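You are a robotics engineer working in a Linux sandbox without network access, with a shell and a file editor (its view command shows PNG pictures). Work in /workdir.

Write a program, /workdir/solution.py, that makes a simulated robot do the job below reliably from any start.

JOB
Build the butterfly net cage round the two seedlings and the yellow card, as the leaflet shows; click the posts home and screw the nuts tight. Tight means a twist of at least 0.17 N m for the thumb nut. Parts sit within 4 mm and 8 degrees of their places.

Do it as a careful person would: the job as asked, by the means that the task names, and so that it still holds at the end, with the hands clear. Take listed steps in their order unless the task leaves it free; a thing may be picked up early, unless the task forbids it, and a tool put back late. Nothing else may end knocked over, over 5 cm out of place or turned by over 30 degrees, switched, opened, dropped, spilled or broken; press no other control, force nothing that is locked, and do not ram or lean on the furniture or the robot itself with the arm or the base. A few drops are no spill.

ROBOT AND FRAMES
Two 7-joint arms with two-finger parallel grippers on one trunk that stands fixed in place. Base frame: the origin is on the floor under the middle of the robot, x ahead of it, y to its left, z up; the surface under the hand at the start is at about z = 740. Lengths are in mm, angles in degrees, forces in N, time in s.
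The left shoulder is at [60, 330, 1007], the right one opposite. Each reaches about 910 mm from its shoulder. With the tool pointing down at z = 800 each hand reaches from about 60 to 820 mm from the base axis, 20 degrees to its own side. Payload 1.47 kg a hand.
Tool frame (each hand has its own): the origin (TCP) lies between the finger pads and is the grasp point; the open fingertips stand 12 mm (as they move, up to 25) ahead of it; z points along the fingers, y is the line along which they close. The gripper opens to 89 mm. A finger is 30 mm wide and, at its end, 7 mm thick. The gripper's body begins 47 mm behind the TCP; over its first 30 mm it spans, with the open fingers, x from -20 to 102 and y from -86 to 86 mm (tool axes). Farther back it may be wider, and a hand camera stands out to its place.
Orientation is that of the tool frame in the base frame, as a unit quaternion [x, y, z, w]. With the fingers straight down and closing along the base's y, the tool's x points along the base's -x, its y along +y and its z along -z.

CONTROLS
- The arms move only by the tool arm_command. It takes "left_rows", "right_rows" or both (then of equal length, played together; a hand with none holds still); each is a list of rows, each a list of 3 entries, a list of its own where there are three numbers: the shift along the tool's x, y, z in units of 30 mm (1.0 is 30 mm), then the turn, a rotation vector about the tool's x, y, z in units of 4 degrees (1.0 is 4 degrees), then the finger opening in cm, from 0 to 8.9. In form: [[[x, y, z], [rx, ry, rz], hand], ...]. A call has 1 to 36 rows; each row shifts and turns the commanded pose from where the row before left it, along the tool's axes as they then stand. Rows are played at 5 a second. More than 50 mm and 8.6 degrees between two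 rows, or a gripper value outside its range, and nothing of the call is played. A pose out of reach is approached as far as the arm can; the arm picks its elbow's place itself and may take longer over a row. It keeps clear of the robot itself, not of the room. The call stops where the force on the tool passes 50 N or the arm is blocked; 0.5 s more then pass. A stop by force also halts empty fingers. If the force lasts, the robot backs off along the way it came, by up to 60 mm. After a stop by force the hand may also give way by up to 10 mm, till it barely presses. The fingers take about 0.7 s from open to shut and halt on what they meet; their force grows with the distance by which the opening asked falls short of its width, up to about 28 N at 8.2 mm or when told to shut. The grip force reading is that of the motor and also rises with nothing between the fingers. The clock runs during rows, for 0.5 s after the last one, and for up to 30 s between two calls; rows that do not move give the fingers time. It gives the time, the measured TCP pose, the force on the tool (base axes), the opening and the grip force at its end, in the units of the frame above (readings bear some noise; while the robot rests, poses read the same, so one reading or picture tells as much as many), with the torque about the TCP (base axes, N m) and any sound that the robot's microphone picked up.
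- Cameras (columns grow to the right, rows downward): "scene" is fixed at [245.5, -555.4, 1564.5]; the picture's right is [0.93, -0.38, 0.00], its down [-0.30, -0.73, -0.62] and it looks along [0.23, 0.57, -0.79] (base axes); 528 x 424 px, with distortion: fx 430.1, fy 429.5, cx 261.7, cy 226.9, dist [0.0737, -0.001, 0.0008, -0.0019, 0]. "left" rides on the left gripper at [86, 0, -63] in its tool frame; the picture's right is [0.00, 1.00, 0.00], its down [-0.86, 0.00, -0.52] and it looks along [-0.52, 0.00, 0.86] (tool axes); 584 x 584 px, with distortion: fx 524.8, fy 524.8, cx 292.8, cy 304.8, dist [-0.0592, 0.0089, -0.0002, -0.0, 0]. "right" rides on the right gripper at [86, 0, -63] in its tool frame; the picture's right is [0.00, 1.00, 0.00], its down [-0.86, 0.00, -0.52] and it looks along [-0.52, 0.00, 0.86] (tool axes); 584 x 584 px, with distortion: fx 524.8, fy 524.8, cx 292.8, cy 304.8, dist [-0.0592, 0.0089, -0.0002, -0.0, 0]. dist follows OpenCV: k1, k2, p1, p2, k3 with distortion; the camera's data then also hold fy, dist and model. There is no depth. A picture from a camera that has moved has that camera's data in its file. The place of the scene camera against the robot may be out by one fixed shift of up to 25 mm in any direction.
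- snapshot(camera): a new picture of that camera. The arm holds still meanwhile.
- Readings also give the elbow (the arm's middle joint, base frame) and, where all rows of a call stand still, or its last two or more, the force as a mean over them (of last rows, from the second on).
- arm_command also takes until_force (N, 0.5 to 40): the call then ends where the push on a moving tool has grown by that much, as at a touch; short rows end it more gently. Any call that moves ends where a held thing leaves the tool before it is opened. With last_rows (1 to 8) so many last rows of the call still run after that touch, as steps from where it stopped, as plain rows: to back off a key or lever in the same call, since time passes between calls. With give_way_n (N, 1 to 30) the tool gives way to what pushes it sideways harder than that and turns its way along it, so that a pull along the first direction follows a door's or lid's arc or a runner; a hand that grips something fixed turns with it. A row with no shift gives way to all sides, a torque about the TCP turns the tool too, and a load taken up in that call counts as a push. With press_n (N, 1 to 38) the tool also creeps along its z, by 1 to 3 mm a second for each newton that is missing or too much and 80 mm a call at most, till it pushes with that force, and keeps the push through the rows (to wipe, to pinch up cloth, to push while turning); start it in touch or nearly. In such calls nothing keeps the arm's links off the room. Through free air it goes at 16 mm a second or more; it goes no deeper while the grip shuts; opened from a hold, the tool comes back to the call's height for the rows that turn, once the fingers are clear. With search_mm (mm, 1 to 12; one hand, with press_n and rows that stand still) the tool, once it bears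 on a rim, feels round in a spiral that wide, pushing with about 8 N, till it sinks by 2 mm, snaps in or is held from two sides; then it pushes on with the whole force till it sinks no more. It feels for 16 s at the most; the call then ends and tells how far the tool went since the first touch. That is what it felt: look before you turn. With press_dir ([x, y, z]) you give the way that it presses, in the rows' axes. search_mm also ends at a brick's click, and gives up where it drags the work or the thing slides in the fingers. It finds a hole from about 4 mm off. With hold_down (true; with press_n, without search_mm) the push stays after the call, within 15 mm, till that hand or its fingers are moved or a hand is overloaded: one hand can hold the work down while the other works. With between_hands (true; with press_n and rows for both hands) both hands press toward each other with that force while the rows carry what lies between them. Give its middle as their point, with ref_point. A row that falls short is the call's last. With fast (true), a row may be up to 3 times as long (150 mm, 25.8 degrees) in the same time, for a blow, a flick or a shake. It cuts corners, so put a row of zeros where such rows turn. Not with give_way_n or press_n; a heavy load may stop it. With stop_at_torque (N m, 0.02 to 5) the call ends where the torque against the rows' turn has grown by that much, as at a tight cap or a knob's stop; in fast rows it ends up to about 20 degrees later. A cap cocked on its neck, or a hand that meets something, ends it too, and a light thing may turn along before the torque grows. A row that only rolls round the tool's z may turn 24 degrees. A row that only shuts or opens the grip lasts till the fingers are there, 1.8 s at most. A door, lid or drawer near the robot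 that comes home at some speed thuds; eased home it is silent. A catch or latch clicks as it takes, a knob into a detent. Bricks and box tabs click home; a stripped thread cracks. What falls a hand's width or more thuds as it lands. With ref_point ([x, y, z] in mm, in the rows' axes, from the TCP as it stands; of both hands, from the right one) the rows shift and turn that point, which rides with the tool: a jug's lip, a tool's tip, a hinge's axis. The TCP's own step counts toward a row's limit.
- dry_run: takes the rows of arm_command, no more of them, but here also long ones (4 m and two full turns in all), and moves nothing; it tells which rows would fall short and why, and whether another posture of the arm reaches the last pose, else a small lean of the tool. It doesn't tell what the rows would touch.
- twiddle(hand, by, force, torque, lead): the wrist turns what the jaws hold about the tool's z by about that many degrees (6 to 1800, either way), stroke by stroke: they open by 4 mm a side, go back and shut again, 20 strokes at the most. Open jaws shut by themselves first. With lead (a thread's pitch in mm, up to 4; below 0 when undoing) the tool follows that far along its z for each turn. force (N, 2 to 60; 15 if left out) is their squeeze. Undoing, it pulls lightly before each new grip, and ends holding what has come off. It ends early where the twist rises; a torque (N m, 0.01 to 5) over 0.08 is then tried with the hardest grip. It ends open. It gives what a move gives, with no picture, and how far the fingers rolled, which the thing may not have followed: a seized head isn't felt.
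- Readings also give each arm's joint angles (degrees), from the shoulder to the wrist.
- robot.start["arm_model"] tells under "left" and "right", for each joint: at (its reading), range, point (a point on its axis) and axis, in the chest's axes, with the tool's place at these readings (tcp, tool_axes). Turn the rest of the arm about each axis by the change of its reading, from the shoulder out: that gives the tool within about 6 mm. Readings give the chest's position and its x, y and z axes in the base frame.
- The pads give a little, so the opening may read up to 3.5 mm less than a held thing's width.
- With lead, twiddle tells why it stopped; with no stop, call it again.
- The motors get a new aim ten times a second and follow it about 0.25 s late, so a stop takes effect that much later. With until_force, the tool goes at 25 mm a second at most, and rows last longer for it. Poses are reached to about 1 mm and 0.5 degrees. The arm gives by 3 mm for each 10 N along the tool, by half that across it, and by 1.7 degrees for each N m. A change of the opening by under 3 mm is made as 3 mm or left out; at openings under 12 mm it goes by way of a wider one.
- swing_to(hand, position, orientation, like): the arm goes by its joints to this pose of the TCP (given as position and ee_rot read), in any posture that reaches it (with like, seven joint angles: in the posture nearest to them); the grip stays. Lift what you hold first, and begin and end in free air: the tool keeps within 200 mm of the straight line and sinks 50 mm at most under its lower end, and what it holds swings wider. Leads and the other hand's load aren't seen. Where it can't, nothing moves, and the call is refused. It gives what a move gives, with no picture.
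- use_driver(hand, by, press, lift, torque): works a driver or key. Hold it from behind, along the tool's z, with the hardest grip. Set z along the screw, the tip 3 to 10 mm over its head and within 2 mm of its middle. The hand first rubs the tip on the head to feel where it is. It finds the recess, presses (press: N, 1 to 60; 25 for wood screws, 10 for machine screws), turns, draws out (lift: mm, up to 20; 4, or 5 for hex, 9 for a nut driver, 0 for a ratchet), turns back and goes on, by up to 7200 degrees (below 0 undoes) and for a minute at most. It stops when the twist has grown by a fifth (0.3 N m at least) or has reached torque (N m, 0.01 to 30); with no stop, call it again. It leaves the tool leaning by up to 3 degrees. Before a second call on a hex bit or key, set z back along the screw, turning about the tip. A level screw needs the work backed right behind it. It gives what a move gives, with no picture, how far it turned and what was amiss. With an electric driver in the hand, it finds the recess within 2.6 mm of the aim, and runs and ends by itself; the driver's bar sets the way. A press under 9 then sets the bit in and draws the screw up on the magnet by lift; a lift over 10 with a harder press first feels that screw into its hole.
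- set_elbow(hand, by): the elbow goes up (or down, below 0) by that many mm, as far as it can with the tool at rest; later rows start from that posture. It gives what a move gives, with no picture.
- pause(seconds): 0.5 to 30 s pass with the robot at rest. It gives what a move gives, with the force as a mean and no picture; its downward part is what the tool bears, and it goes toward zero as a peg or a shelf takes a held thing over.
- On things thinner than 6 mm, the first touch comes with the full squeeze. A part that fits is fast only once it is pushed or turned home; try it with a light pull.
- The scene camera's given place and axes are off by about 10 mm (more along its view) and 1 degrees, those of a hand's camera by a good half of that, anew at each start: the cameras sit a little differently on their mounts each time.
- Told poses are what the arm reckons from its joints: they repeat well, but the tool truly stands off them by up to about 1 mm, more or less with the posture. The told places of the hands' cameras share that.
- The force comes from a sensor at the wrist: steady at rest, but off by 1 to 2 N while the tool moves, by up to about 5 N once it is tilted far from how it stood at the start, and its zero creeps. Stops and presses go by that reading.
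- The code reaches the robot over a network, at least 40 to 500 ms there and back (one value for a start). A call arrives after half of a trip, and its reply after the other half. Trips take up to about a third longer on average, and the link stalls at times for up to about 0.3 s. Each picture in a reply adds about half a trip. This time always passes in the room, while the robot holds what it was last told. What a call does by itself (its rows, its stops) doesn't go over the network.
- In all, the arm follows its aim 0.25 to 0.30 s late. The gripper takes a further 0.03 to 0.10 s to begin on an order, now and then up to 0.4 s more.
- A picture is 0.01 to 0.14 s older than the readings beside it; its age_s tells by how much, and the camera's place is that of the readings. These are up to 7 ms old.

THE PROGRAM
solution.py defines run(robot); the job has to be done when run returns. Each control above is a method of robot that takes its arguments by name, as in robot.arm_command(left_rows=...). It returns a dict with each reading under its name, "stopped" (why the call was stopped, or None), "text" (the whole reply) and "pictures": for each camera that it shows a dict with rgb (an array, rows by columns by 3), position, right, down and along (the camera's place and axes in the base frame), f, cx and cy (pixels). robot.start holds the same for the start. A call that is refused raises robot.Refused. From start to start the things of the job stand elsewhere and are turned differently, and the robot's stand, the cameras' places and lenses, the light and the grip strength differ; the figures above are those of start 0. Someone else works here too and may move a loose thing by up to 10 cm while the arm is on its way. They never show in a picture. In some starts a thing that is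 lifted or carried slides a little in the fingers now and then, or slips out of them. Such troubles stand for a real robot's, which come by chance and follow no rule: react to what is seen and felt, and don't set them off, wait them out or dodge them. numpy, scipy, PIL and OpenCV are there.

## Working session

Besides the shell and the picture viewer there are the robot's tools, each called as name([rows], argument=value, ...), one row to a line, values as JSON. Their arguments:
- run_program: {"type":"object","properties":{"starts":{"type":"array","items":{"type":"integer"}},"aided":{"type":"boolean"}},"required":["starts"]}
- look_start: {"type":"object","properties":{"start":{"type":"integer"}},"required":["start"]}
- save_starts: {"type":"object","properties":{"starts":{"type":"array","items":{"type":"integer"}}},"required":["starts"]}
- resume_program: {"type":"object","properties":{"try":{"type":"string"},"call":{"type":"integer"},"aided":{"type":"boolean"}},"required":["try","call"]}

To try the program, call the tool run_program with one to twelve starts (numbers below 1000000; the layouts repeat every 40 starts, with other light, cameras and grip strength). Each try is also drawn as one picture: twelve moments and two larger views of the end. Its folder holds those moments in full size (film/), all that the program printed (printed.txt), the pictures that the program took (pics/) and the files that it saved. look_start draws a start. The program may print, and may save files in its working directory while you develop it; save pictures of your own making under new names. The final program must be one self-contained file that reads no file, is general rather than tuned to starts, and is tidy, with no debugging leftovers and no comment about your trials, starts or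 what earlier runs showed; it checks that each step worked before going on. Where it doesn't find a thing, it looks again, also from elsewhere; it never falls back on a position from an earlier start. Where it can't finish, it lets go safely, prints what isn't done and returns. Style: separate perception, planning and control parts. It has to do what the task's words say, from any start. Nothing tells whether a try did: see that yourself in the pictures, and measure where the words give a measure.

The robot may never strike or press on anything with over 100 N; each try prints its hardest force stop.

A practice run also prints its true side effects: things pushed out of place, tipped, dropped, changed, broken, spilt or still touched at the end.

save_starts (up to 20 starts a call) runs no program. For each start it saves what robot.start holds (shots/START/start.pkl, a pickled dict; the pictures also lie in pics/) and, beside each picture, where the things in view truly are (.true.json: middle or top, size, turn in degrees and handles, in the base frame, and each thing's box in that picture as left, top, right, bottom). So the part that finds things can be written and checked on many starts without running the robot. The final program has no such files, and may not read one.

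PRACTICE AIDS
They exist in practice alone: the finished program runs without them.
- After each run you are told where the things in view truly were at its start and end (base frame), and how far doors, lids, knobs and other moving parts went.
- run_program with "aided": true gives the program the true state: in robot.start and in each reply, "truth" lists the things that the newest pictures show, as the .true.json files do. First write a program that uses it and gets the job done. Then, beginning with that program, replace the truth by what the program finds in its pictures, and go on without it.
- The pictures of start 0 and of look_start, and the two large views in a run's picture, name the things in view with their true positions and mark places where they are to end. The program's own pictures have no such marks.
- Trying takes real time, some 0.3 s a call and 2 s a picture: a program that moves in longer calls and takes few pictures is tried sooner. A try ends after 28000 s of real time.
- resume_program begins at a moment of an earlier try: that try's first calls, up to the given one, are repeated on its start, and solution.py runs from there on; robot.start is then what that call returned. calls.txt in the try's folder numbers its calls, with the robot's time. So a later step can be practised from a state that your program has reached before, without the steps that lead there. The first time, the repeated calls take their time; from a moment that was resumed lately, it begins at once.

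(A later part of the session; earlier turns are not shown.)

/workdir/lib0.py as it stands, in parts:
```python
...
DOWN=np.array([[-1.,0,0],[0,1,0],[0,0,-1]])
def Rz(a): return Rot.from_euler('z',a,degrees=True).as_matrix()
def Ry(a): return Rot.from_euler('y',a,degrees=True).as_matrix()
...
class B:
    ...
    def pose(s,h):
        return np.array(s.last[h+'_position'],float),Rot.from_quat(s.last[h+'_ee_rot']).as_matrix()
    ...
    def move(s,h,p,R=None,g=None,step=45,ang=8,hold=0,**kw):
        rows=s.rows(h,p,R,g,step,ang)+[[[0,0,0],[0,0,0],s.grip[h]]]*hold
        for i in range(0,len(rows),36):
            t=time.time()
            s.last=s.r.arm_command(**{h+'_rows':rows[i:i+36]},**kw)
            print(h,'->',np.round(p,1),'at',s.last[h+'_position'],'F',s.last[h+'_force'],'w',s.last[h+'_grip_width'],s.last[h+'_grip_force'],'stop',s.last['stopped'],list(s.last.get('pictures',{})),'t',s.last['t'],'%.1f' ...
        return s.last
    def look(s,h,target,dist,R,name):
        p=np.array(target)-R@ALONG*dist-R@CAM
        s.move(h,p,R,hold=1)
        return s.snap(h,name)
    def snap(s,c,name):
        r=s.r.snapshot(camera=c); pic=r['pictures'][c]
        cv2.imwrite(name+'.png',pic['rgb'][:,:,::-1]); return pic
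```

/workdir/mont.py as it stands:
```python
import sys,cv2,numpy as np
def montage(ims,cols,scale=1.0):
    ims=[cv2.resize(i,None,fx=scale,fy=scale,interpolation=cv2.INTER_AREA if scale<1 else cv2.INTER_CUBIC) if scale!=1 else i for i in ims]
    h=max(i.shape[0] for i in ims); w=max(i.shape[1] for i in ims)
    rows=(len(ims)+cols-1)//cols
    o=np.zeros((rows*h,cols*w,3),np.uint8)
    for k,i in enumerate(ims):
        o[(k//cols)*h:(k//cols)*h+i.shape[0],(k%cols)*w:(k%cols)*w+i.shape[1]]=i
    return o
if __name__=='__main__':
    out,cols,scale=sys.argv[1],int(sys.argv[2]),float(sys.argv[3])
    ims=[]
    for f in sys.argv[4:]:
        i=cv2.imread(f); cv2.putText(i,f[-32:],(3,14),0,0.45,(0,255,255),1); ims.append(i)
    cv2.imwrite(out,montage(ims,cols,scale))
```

View /workdir/runs/004_start0/film.png

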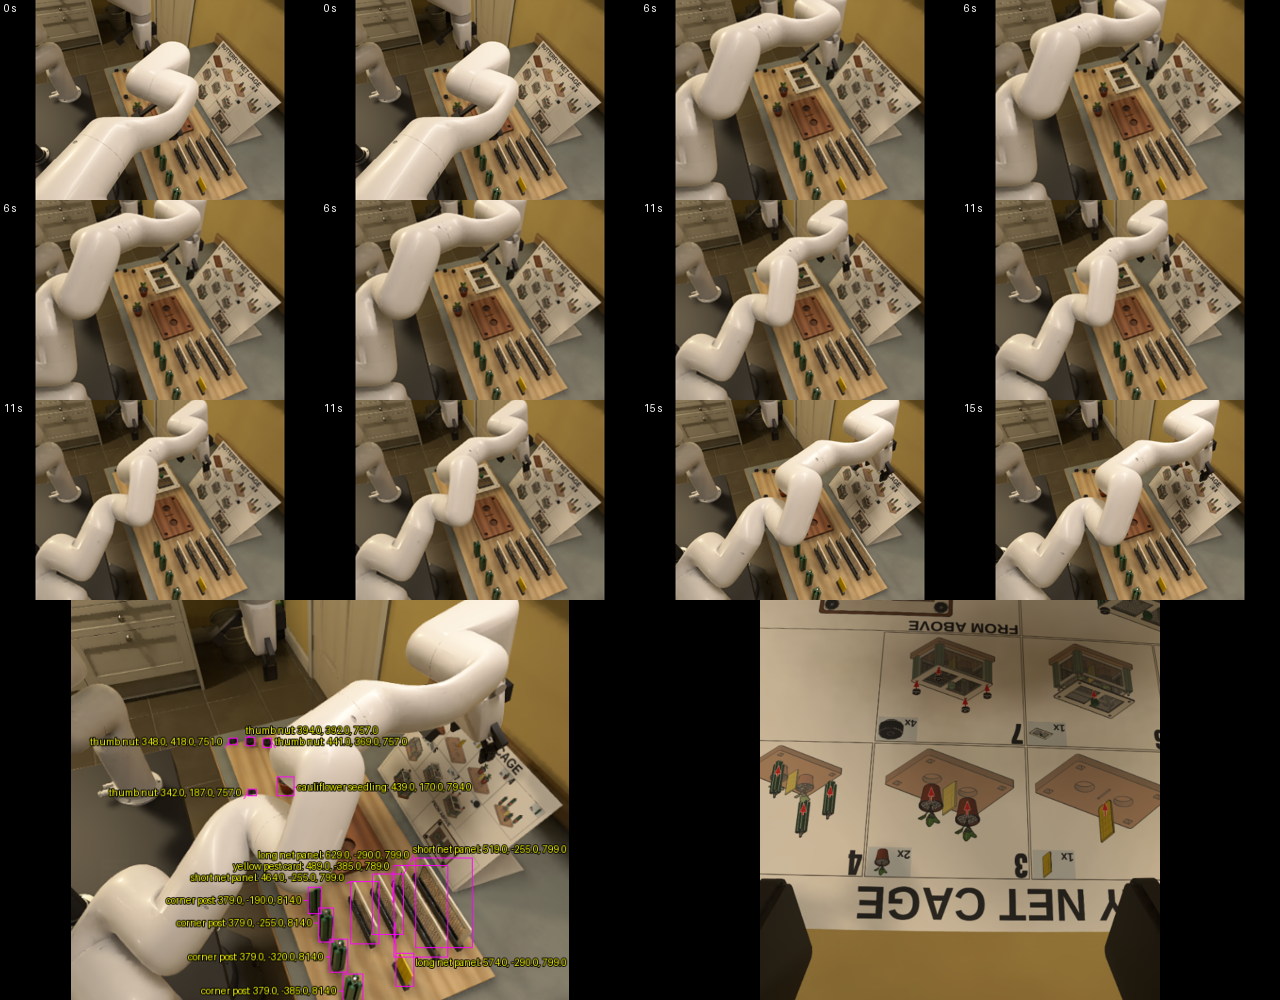

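```bash
cd /workdir; python3 -c "
import cv2
from mont import montage
ims=[cv2.rotate(cv2.imread('runs/004_start0/leaf%d.png'%i),cv2.ROTATE_180) for i in (0,2,1,3)]
cv2.imwrite('v/m.png',montage(ims,2,1.6))"
```

```text
(no output)
```

View /workdir/v/m.png

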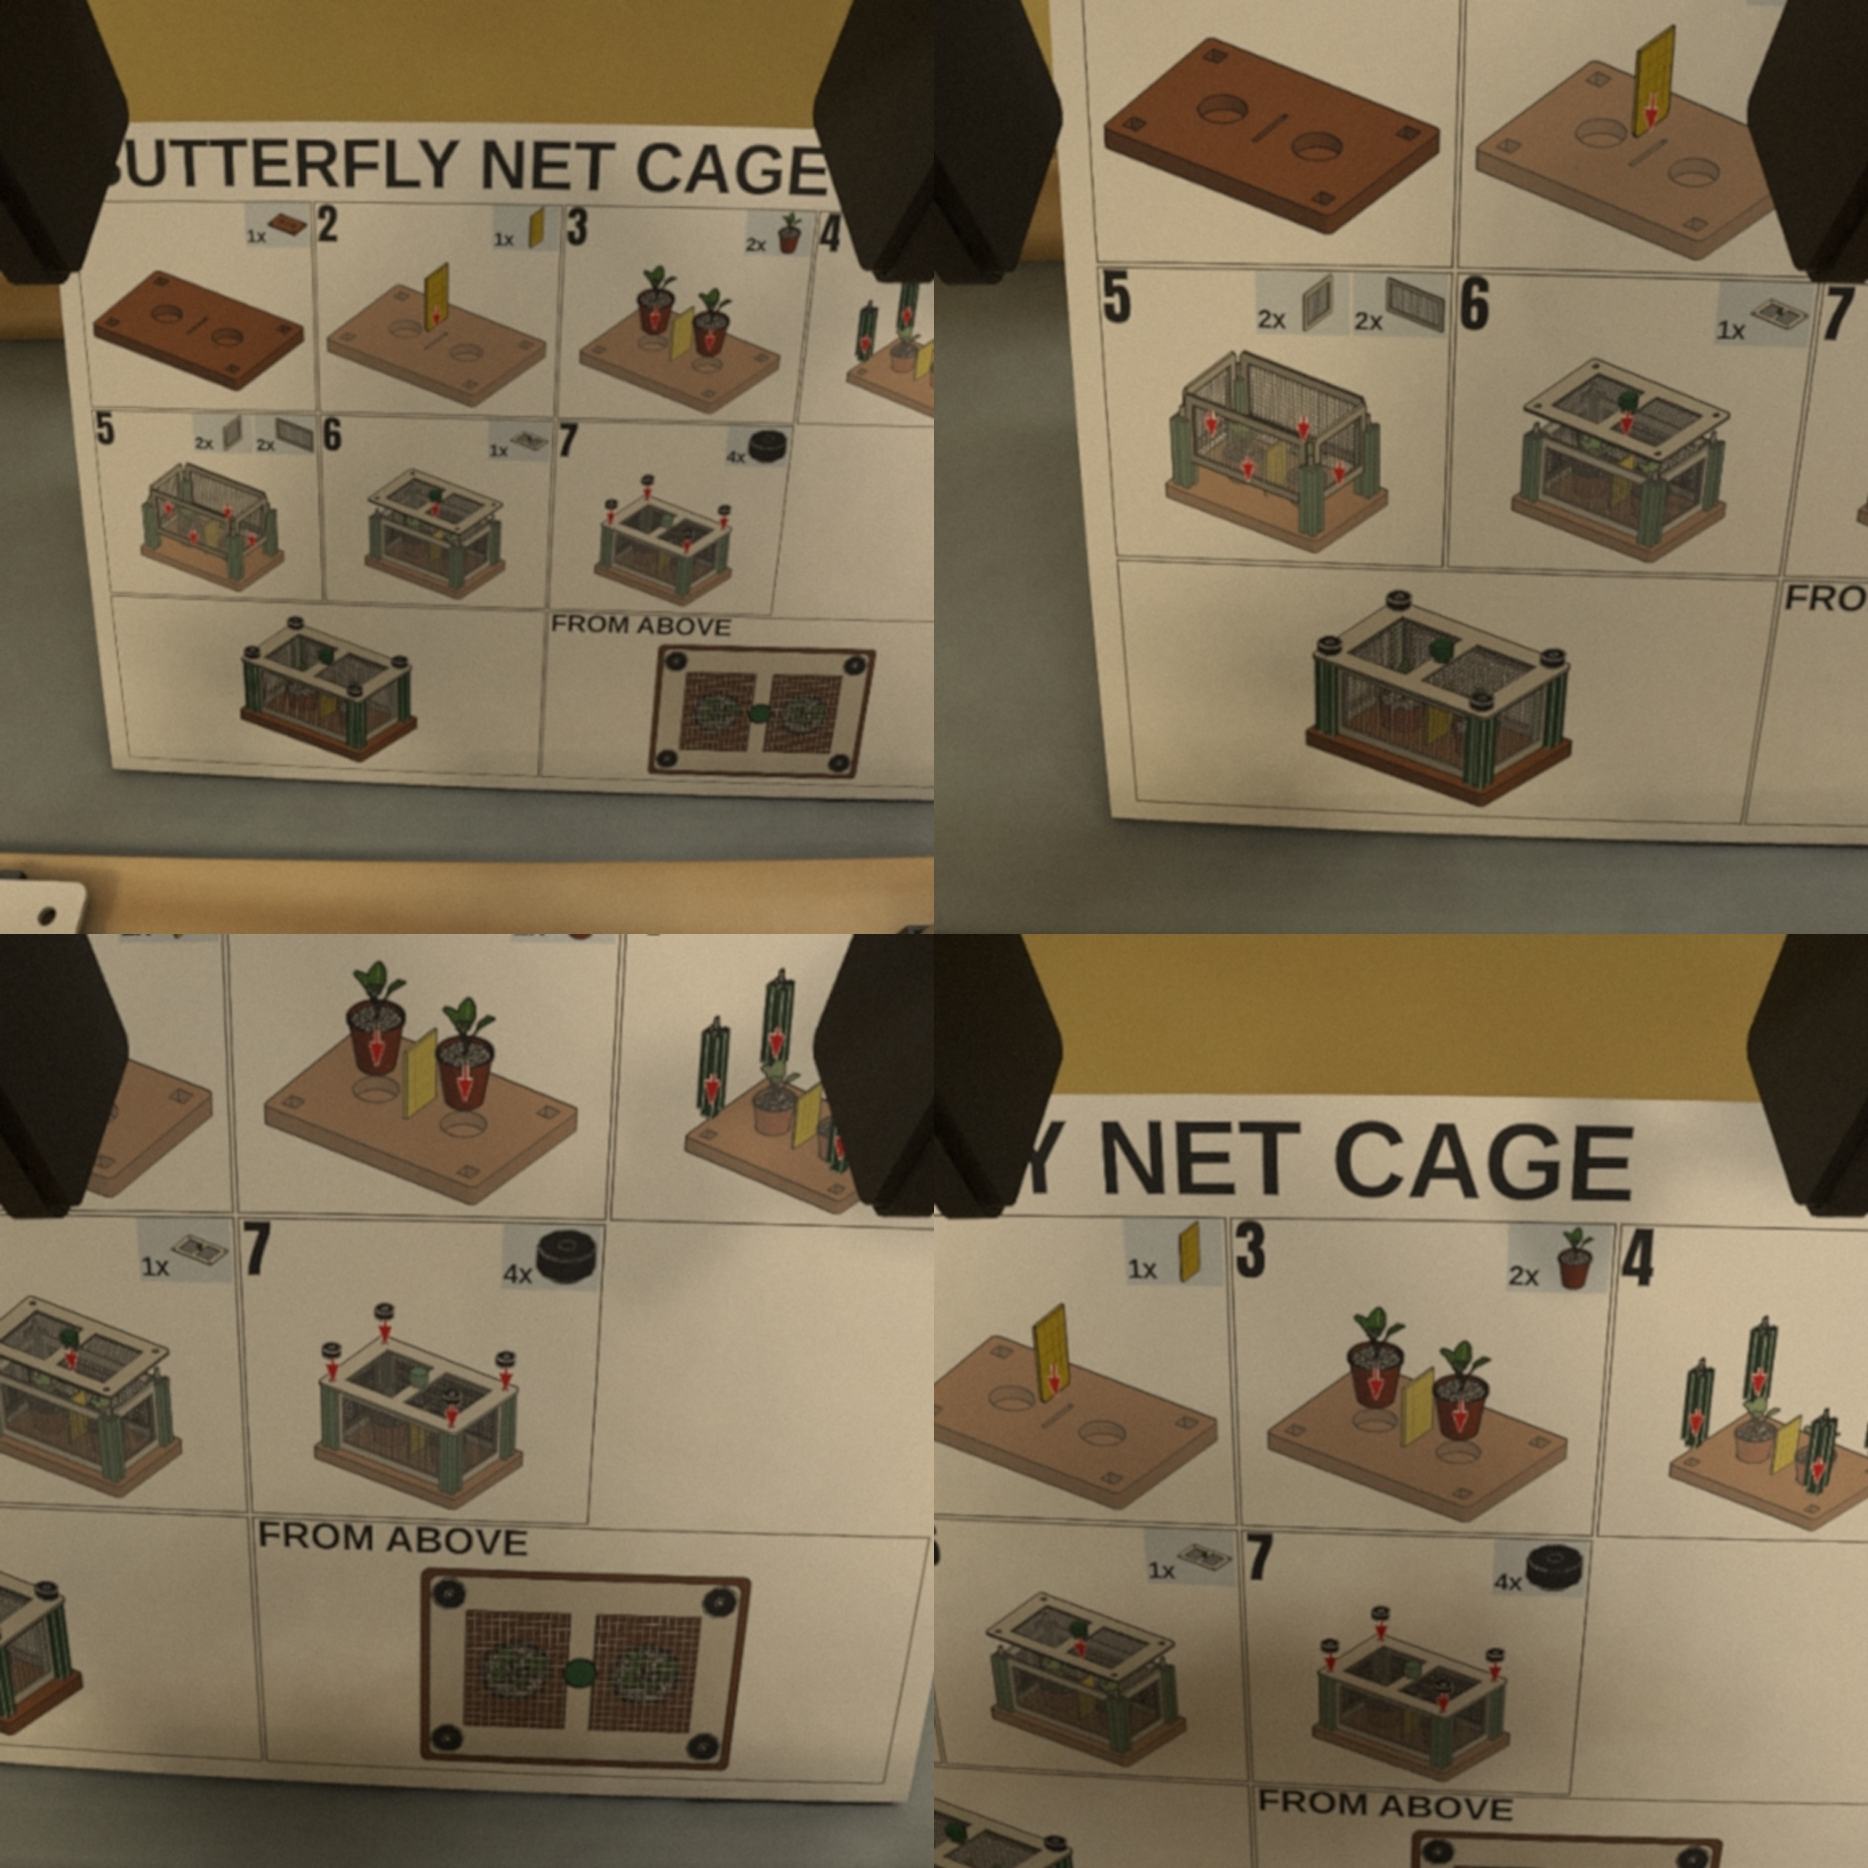

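```bash
cd /workdir; cat lib0.py > solution.py; cat >> solution.py <<'E'
def run(robot):
    b=B(robot)
    b.move('left',[442,300,1060],DOWN)
    V=Ry(31)@DOWN
    b.look('right',[514,-20,768],300,V,'base_top')
    b.look('right',[459,-110,768],180,V,'sock_top')
    b.look('right',[514,-20,768],190,DOWN,'base_obl')
    b.move('right',[450,-200,1060],DOWN)
    b.look('right',[379,-222,860],170,V,'post_top')
    b.move('right',[450,-200,1060],DOWN)
    b.look('right',[379,-222,810],260,Ry(-20)@DOWN,'post_side')
    b.move('right',[450,-300,1060],DOWN)
    b.look('right',[520,-290,849],260,V,'panel_top')
    b.look('right',[480,-340,800],270,DOWN,'panel_obl')
    b.move('right',[450,-400,1060],DOWN)
    b.look('right',[520,-340,780],300,Rz(70)@Ry(-20)@DOWN,'panel_side')
    b.move('right',[450,-400,1060],DOWN)
    b.look('left',[579,255,770],300,V,'roof_top')
    b.look('left',[439,170,790],220,V,'seed_top')
    b.move('left',[380,200,1000],DOWN)
    b.look('left',[439,170,790],230,Ry(-25)@DOWN,'seed_side')
    b.move('left',[380,300,1000],DOWN)
    b.look('left',[390,392,757],170,V,'nut_top')
    b.look('left',[370,402,757],170,DOWN,'nut_obl')
    b.move('left',[380,400,1000],DOWN)
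    b.look('left',[390,400,757],220,Rz(-40)@Ry(-25)@DOWN,'nut_side')
    b.look('left',[560,300,757],260,Rz(-40)@Ry(-25)@DOWN,'roof_side')
    b.move('left',[380,400,1000],DOWN)
E
```

```text
(no output)
```

run_program(starts=[0], aided=true)

```text
start 0: the program ran to its end; ended at 53 s after 40 calls; force stops 0; side effects: none; picture: runs/005_start0/film.png
truly, at the start (base frame, mm): yellow pest card middle [489.0, -385.0, 789.0], turned -90.0 degrees; cauliflower seedling middle [439.0, 170.0, 794.0], turned -90.0 degrees; cauliflower seedling middle [370.0, 54.0, 794.0], turned 178.0 degrees; long net panel middle [629.0, -290.0, 799.0], turned -90.0 degrees; long net panel middle [574.0, -290.0, 799.0], turned -90.0 degrees; short net panel middle [519.0, -255.0, 799.0], turned -90.0 degrees; short net panel middle [464.0, -255.0, 799.0], turned -90.0 degrees; net roof middle [579.0, 255.0, 771.0], turned -90.0 degrees; corner post middle [379.0, -190.0, 814.0], turned -90.0 degrees; corner post middle [379.0, -255.0, 814.0], turned -90.0 degrees; corner post middle [379.0, -320.0, 814.0], turned -90.0 degrees; corner post middle [379.0, -385.0, 814.0], turned -90.0 degrees; thumb nut middle [348.0, 418.0, 751.0], turned -13.0 degrees; thumb nut middle [394.0, 392.0, 757.0], turned -23.0 degrees; thumb nut middle [342.0, 187.0, 757.0], turned 1.0 degrees; cage base middle [514.0, -20.0, 759.0], turned -90.0 degrees
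truly, at the end (base frame, mm): yellow pest card middle [489.0, -385.0, 789.0], turned -90.0 degrees; cauliflower seedling middle [439.0, 170.0, 794.0], turned -90.0 degrees; cauliflower seedling middle [370.0, 54.0, 794.0], turned 178.0 degrees; long net panel middle [629.0, -290.0, 799.0], turned -90.0 degrees; long net panel middle [574.0, -290.0, 799.0], turned -90.0 degrees; short net panel middle [519.0, -255.0, 799.0], turned -90.0 degrees; short net panel middle [464.0, -255.0, 799.0], turned -90.0 degrees; net roof middle [579.0, 255.0, 771.0], turned -90.0 degrees; corner post middle [379.0, -190.0, 814.0], turned -90.0 degrees; corner post middle [379.0, -255.0, 814.0], turned -90.0 degrees; corner post middle [379.0, -320.0, 814.0], turned -90.0 degrees; corner post middle [379.0, -385.0, 814.0], turned -90.0 degrees; thumb nut middle [441.0, 369.0, 757.0], turned -46.0 degrees; thumb nut middle [348.0, 418.0, 751.0], turned -13.0 degrees; thumb nut middle [394.0, 392.0, 757.0], turned -23.0 degrees; thumb nut middle [342.0, 187.0, 757.0], turned 1.0 degrees
4.3 1.9
right -> [ 500.2 -110.   849.7] at [498.6, -109.4, 848.9] F [-0.1, 0.5, -0.4] w 88.8 0.0 stop None [] t 6.6 1.2
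right -> [502.1 -20.  867.8] at [502.0, -20.3, 867.8] F [-0.1, 0.2, -0.1] w 88.8 0.0 stop None [] t 8.5 1.1
right -> [ 450 -200 1060] at [450.9, -200.2, 1060.0] F [0.6, -0.3, -0.1] w 88.8 0.0 stop None [] t 10.6 1.1
right -> [ 420.2 -222.   931.7] at [420.2, -222.9, 931.7] F [0.2, 0.0, 0.2] w 88.8 0.0 stop None [] t 12.3 0.9
right -> [ 450 -200 1060] at [449.8, -199.4, 1059.7] F [0.2, 0.0, 0.1] w 88.8 0.1 stop None [] t 14.8 1.2
right -> [ 279.2 -222.   943.7] at [279.6, -222.9, 943.5] F [0.1, -0.1, 0.0] w 88.8 0.1 stop None [] t 16.7 1.0
right -> [ 450 -300 1060] at [450.6, -300.3, 1059.2] F [0.0, 0.4, -0.1] w 88.8 0.0 stop None [] t 19.4 1.4
right -> [ 561.1 -290.  1010.7] at [560.6, -290.4, 1011.6] F [0.0, 0.4, 0.2] w 88.8 0.0 stop None [] t 22.1 1.8
right -> [ 426.8 -340.   968.4] at [427.0, -339.6, 968.0] F [-0.1, 0.1, -0.2] w 88.8 0.0 stop None [] t 24.2 1.1
right -> [ 450 -400 1060] at [449.9, -399.8, 1060.0] F [0.1, -0.1, 0.0] w 88.8 0.0 stop None [] t 25.9 0.8
right -> [ 475.2 -463.   938.9] at [464.0, -435.2, 991.3] F [-0.1, 0.0, 0.1] w 88.8 0.2 stop None [] t 27.9 1.5
right -> [ 450 -400 1060] at [450.2, -399.0, 1060.5] F [-0.3, -0.1, 0.0] w 88.8 0.0 stop None [] t 30.1 1.1
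left -> [620.1 255.  971.7] at [611.0, 257.4, 975.8] F [0.0, -0.2, 0.2] w 88.8 0.1 stop None [] t 33.0 1.6
left -> [480.2 170.  911.7] at [479.5, 170.2, 912.5] F [0.0, 0.1, -0.3] w 88.8 0.1 stop None [] t 35.1 1.1
left -> [ 380  200 1000] at [380.5, 200.4, 1000.1] F [0.2, -0.1, 0.0] w 88.8 0.1 stop None [] t 37.1 1.0
left -> [352.8 170.  897.8] at [352.9, 170.5, 897.4] F [0.2, 0.0, 0.0] w 88.8 0.1 stop None [] t 38.8 0.9
left -> [ 380  300 1000] at [379.4, 299.9, 999.9] F [0.0, -0.4, -0.1] w 88.8 0.1 stop None [] t 40.5 0.9
left -> [431.2 392.  828.7] at [430.1, 392.6, 827.4] F [-0.2, 0.2, -0.3] w 88.8 0.0 stop None [] t 42.9 1.3
left -> [368.4 402.  839.7] at [368.7, 402.1, 840.4] F [-0.1, -0.1, -0.1] w 88.8 0.0 stop None [] t 45.6 1.5
left -> [ 380  400 1000] at [379.7, 398.8, 999.4] F [-0.1, -0.4, -0.5] w 88.8 0.1 stop None [] t 47.3 0.9
left -> [330.3 450.1 859.2] at [345.7, 433.8, 904.0] F [0.0, -0.4, -0.1] w 88.8 0.0 stop None [] t 49.9 1.5
left -> [474.9 371.4 881.5] at [388.8, 411.4, 897.2] F [-0.4, -0.2, -0.1] w 88.8 0.1 stop None [] t 51.2 0.7
left -> [ 380  400 1000] at [380.5, 400.3, 1000.5] F [0.0, -0.3, -0.1] w 88.8 0.0 stop None [] t 53.3 1.0
```

```bash
cd /workdir; R=runs/005_start0; python3 mont.py v/m.png 3 1.1 $R/{base_top,sock_top,base_obl,post_top,post_side,panel_top,panel_obl,panel_side,roof_top}.png;  python3 mont.py v/m2.png 3 1.1 $R/{seed_top,seed_side,nut_top,nut_obl,nut_side,roof_side}.png
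```

```text
(no output)
```

View /workdir/v/m.png

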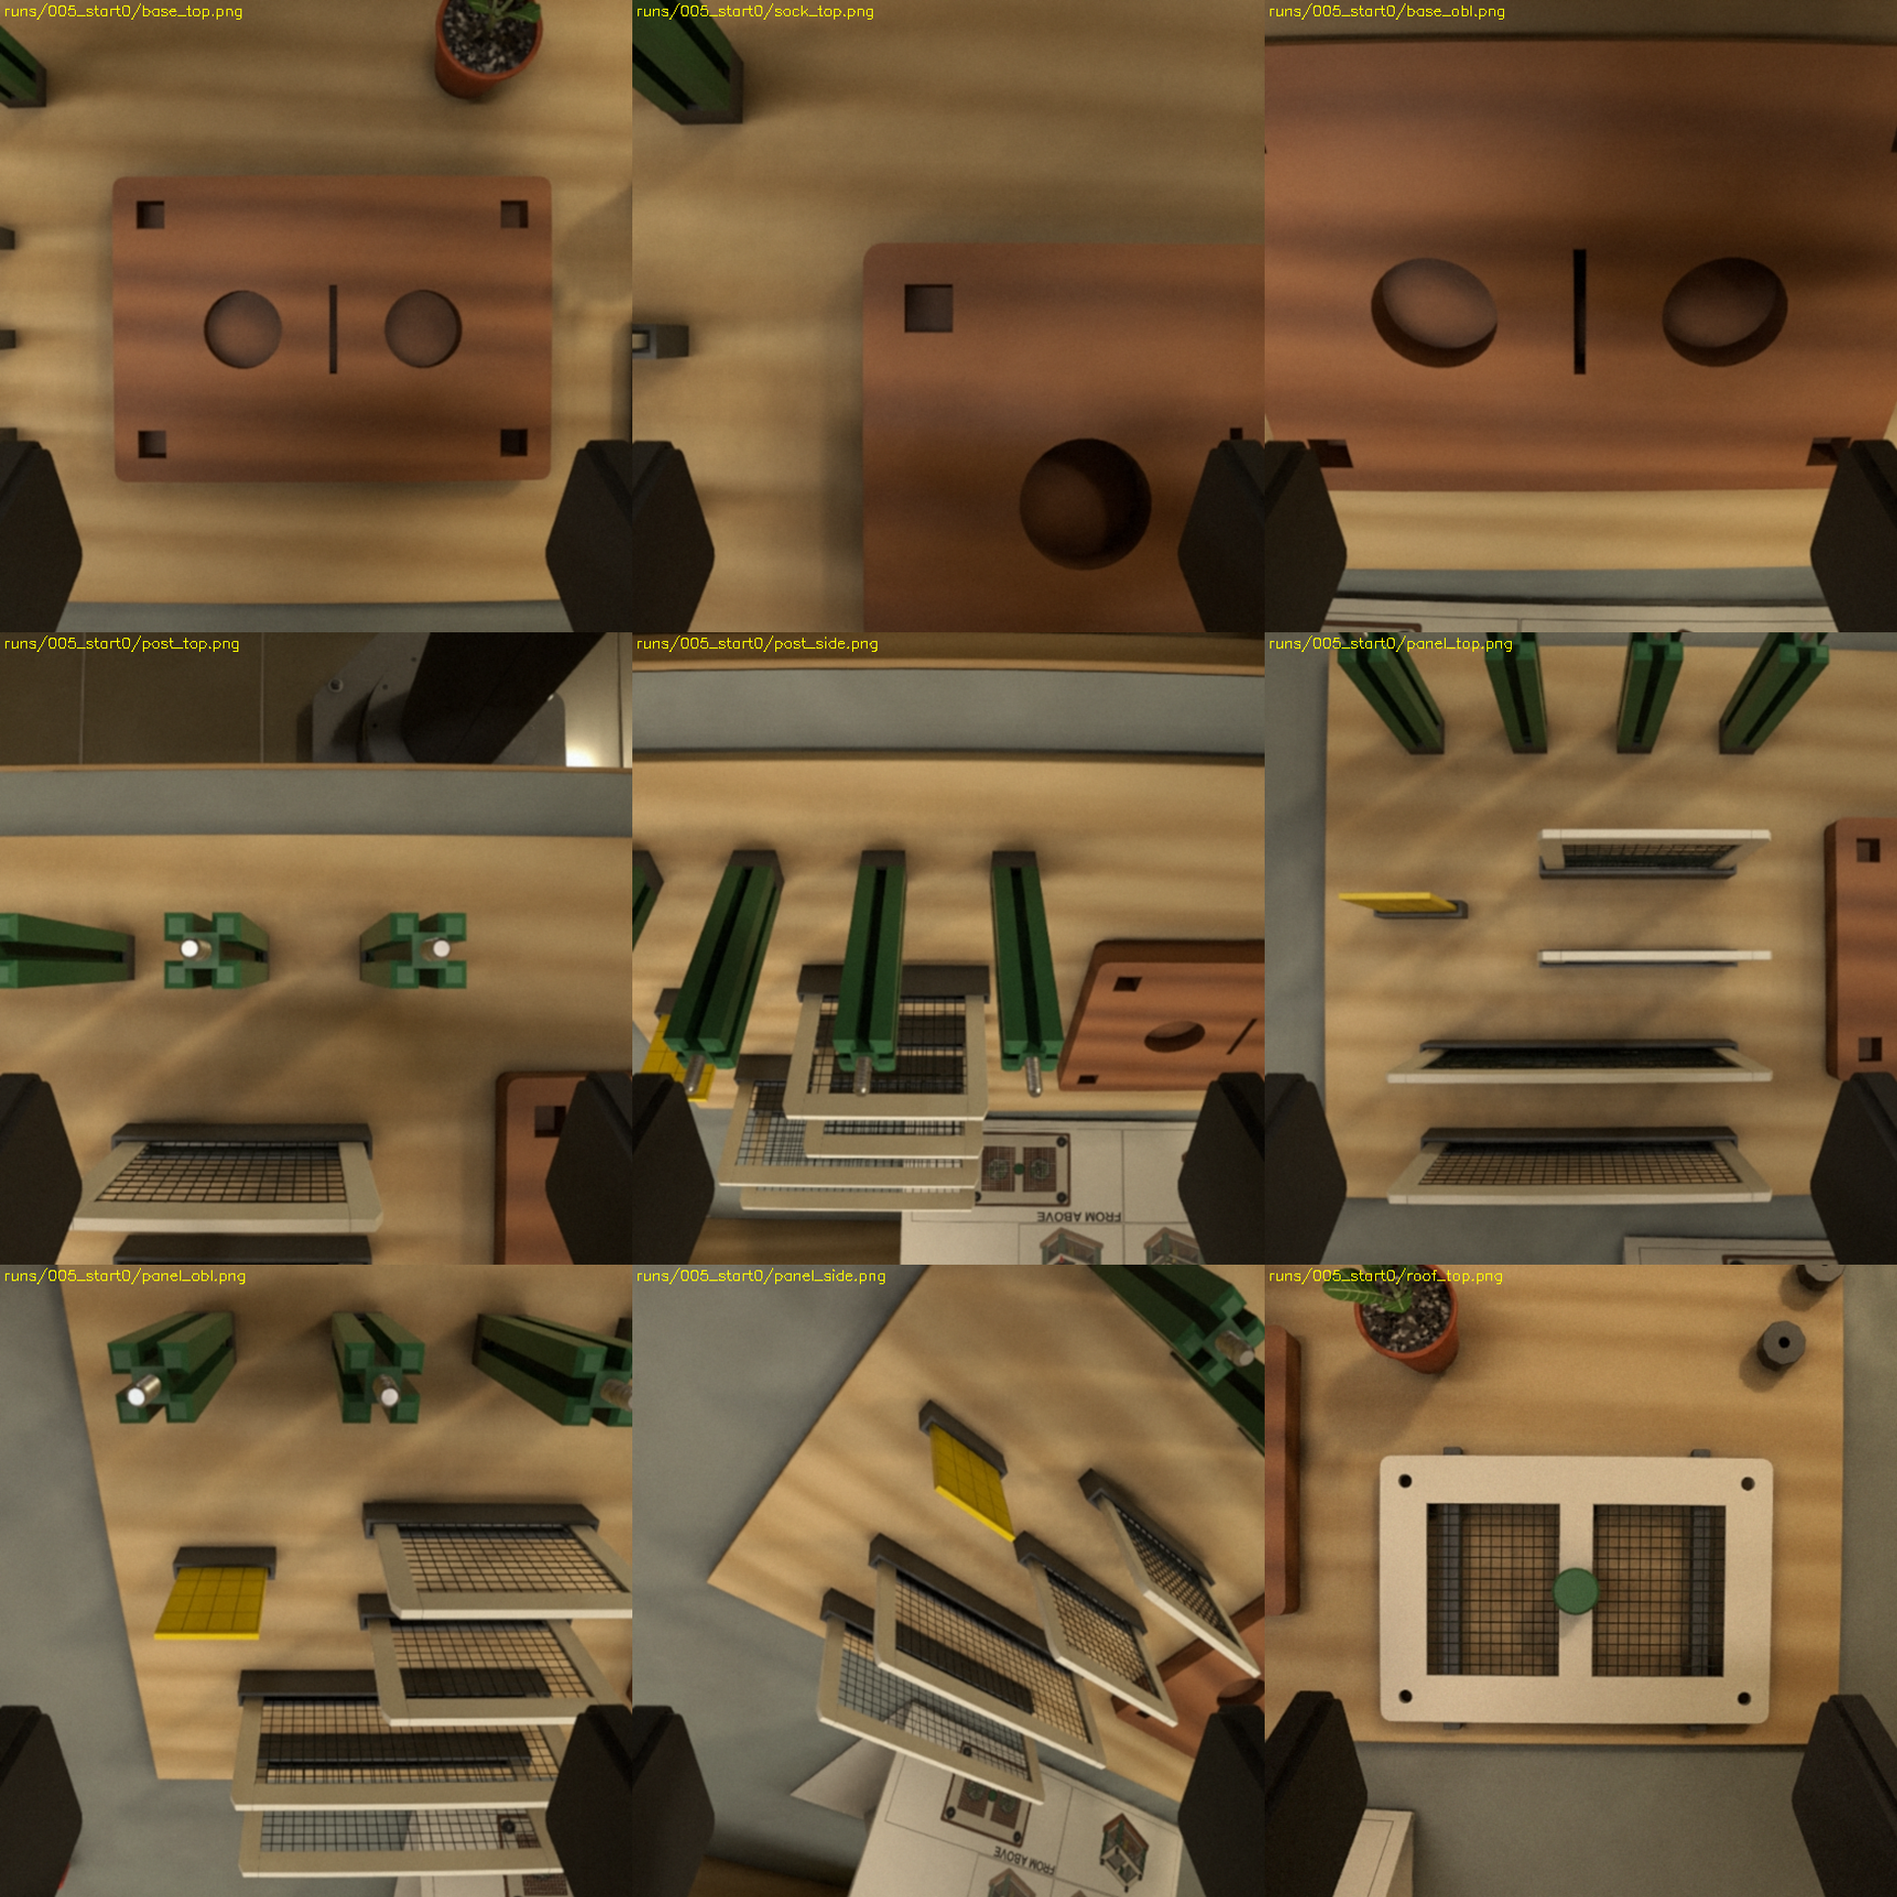

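View /workdir/v/m2.png

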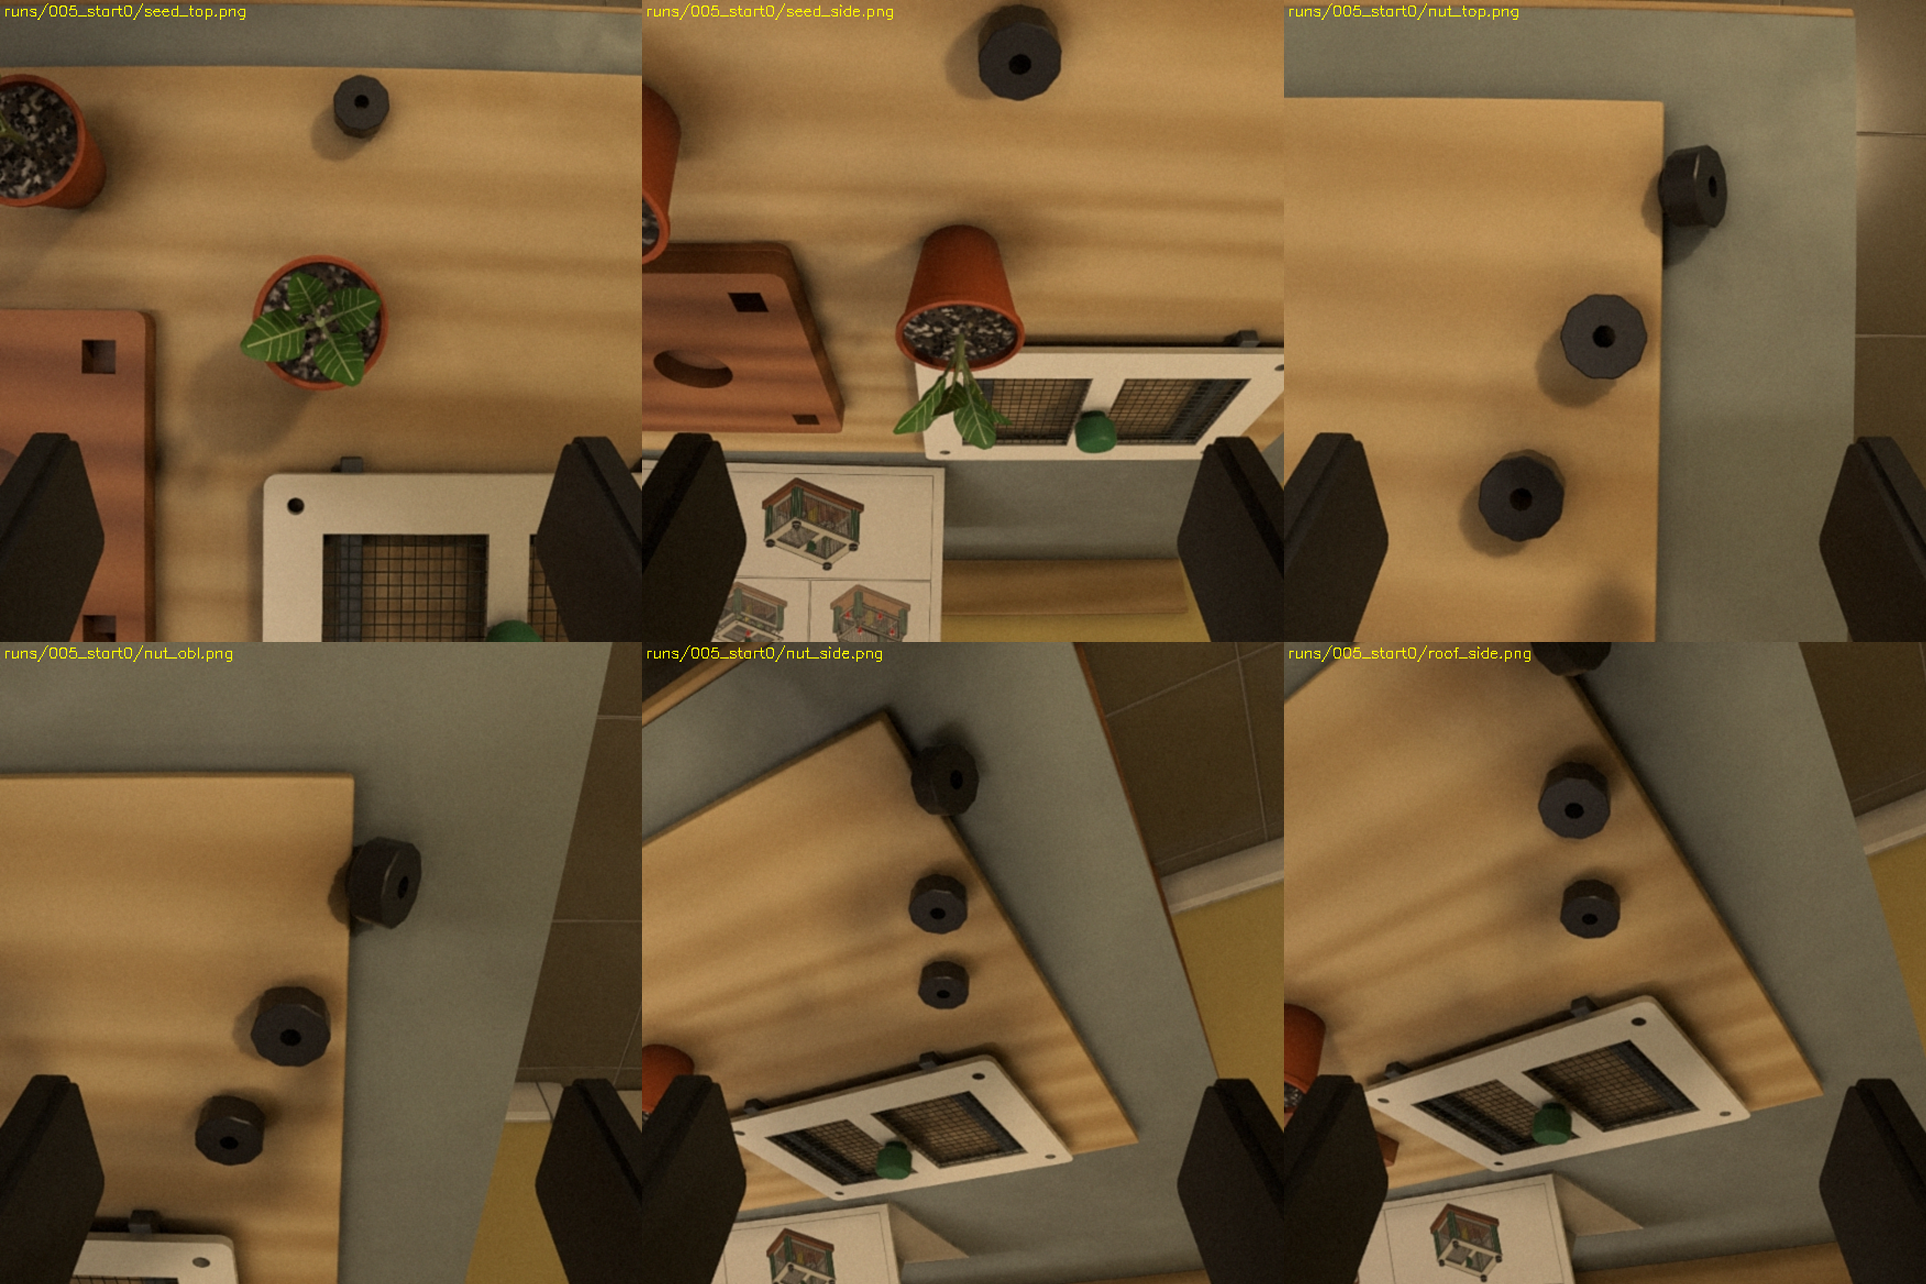

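```bash
cd /workdir; cat lib0.py > solution.py; cat >> solution.py <<'E'
def run(robot):
    b=B(robot)
    def show(tag,h='right'):
        p,R=b.pose(h); print(tag,p,np.round(np.degrees(Rot.from_matrix(R@DOWN.T).as_rotvec()),2),b.last[h+'_force'],b.last[h+'_grip_width'],b.last[h+'_grip_force'],b.last['stopped'],b.last['t'])
    def raw(rows,h='right',**k):
        b.last=robot.arm_command(**{h+'_rows':rows},**k)
    Z=[[0,0,0],[0,0,0],8.9]
    show('start')
    for i in range(3):
        raw([[[0,1,0],[0,0,0],8.9]]); show('y+30')
        raw([Z,Z]); show('zero')
    for i in range(4):
        raw([[[0,0.01,0],[0,0,0],8.9]]); show('y+.3')
    for i in range(4):
        raw([[[0,-0.01,0],[0,0,0],8.9]]); show('y-.3')
    for i in range(3):
        raw([[[0,-1,0],[0,0,0],8.9]]); show('y-30')
    b.last=robot.pause(seconds=1); show('pause')
    # gripper pictures
    b.move('left',[430,170,1060],Rz(90)@DOWN)
    b.move('right',[430,-230,1000],DOWN)
    b.move('left',[430,170,1060],Rz(90)@DOWN)
    b.move('left',[430,170,1060],DOWN)
    b.move('right',[430,-170,1000],DOWN)
    b.move('left',[430,200,1060],Rz(270-360+180)@DOWN)
    b.move('left',[430,200,1060],Rz(180)@DOWN)
    b.move('left',[430,200,1060],Rz(270)@DOWN)
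    b.move('left',[430,150,1020],Rz(270)@Ry(-55)@DOWN)
    for g in (89,0):
        b.move('right',[430,-170,1000],DOWN,g=g,hold=4)
        b.snap('left','g_side%d'%g)
    for g in (0,25,50,89):
        b.move('right',[430,-170,1000],Rz(-90)@DOWN,g=g,hold=4)
        b.snap('left','g_front%d'%g)
        b.snap('right','g_own%d'%g)
    b.move('left',[430,250,1060],Rz(270)@DOWN)
    b.move('right',[430,-170,1000],DOWN)
    b.move('right',[370,-70,1000],DOWN)
    b.move('right',[370,-70,800],DOWN,g=50)
    for g in (0,12,25,40,55,70,89):
        b.move('right',[380,-70,790],DOWN,g=g,hold=4)
        b.move('right',[380,-70,750],DOWN,step=2,until_force=3)
        show('touch%d'%g)
    print(b.last['text'])
    b.move('right',[370,-70,1000],DOWN)
E
```

```text
(no output)
```

run_program(starts=[0])

```text
start 0: the program ran to its end; ended at 95 s after 62 calls; force stops 0; side effects: none; picture: runs/006_start0/film.png
truly, at the start (base frame, mm): yellow pest card middle [489.0, -385.0, 789.0], turned -90.0 degrees; cauliflower seedling middle [439.0, 170.0, 794.0], turned -90.0 degrees; cauliflower seedling middle [370.0, 54.0, 794.0], turned 178.0 degrees; long net panel middle [629.0, -290.0, 799.0], turned -90.0 degrees; long net panel middle [574.0, -290.0, 799.0], turned -90.0 degrees; short net panel middle [519.0, -255.0, 799.0], turned -90.0 degrees; short net panel middle [464.0, -255.0, 799.0], turned -90.0 degrees; net roof middle [579.0, 255.0, 771.0], turned -90.0 degrees; corner post middle [379.0, -190.0, 814.0], turned -90.0 degrees; corner post middle [379.0, -255.0, 814.0], turned -90.0 degrees; corner post middle [379.0, -320.0, 814.0], turned -90.0 degrees; corner post middle [379.0, -385.0, 814.0], turned -90.0 degrees; thumb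 nut middle [348.0, 418.0, 751.0], turned -13.0 degrees; thumb nut middle [394.0, 392.0, 757.0], turned -23.0 degrees; thumb nut middle [342.0, 187.0, 757.0], turned 1.0 degrees; cage base middle [514.0, -20.0, 759.0], turned -90.0 degrees
truly, at the end (base frame, mm): yellow pest card middle [489.0, -385.0, 789.0], turned -90.0 degrees; cauliflower seedling middle [370.0, 54.0, 794.0], turned 178.0 degrees; long net panel middle [629.0, -290.0, 799.0], turned -90.0 degrees; long net panel middle [574.0, -290.0, 799.0], turned -90.0 degrees; short net panel middle [519.0, -255.0, 799.0], turned -90.0 degrees; short net panel middle [464.0, -255.0, 799.0], turned -90.0 degrees; net roof middle [579.0, 255.0, 771.0], turned -90.0 degrees; corner post middle [379.0, -190.0, 814.0], turned -90.0 degrees; corner post middle [379.0, -255.0, 814.0], turned -90.0 degrees; corner post middle [379.0, -320.0, 814.0], turned -90.0 degrees; corner post middle [379.0, -385.0, 814.0], turned -90.0 degrees; cage base middle [514.0, -20.0, 759.0], turned -90.0 degrees; cage board middle [494.0, -20.0, 756.0], turned -90.0 degrees
r along as the tool got [] t 82.9 2.3
touch55 [380.2 -69.7 772.2] [-0.11 -0.11  0.11] [-0.2, -0.2, 0.7] 54.8 0.0 stopped in row 11 (right hand): the force on the tool changed by as much as was asked; the commanded pose now lies on the row's line, as far along as the tool got 82.9
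right -> [380 -70 790] at [379.5, -70.4, 789.7] F [0.0, 0.3, 0.0] w 70.0 0.1 stop None [] t 84.6 1.1
right -> [380 -70 750] at [379.3, -69.6, 768.9] F [-0.2, -0.2, 1.0] w 70.0 0.1 stop stopped in row 13 (right hand): the force on the tool changed by as much as was asked; the commanded pose now lies on the row's line, as far along as the tool got [] t 87.9 2.1
touch70 [379.3 -69.6 768.9] [ 0.   -0.11  0.11] [-0.2, -0.2, 1.0] 70.0 0.1 stopped in row 13 (right hand): the force on the tool changed by as much as was asked; the commanded pose now lies on the row's line, as far along as the tool got 87.9
right -> [380 -70 790] at [379.7, -70.1, 789.8] F [-0.3, 0.5, 0.0] w 88.8 0.1 stop None [] t 89.5 1.4
right -> [380 -70 750] at [380.4, -70.0, 762.5] F [0.0, 0.2, 0.1] w 88.8 0.1 stop stopped in row 16 (right hand): the force on the tool changed by as much as was asked; the commanded pose now lies on the row's line, as far along as the tool got [] t 93.4 2.5
touch89 [380.4 -70.  762.5] [ 0.   -0.11 -0.34] [0.0, 0.2, 0.1] 88.8 0.1 stopped in row 16 (right hand): the force on the tool changed by as much as was asked; the commanded pose now lies on the row's line, as far along as the tool got 93.4
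t: 93.4
left_position: [430.4, 250.0, 1059.7]
left_ee_rot: [0.706, 0.708, 0.001, -0.001]
left_force: [0.0, -0.1, 0.2]
left_moment: [0.02, 0.0, -0.01]
left_grip_width: 88.8
left_grip_force: 0.1
left_joint angles: [16.1, -19.5, -3.2, 121.3, -1.2, 78.2, 103.5]
left_elbow: [14.0, 345.9, 1301.1]
right_position: [380.4, -70.0, 762.5]
right_ee_rot: [0.003, 1.0, 0.0, 0.001]
right_force: [0.0, 0.2, 0.1]
right_moment: [-0.03, 0.01, 0.0]
right_grip_width: 88.8
right_grip_force: 0.1
right_joint angles: [82.8, 17.3, -41.2, 140.2, 23.8, 28.7, -157.9]
right_elbow: [109.9, -211.0, 1274.9]
right joints allow a turn about the tool's z of: [360.0, -20.0]
chest position: [0.1, 0.1, 1007.3]
chest axes: [[1.0, 0.0, 0.0], [0.0, 1.0, 0.0], [0.0, 0.0, 1.0]]
stopped in row 16 (right hand): the force on the tool changed by as much as was asked; the commanded pose now lies on the row's line, as far along as the tool got
right -> [ 370  -70 1000] at [370.7, -71.2, 999.0] F [-0.4, 0.2, -0.2] w 88.8 0.0 stop None [] t 95.2 1.6
```

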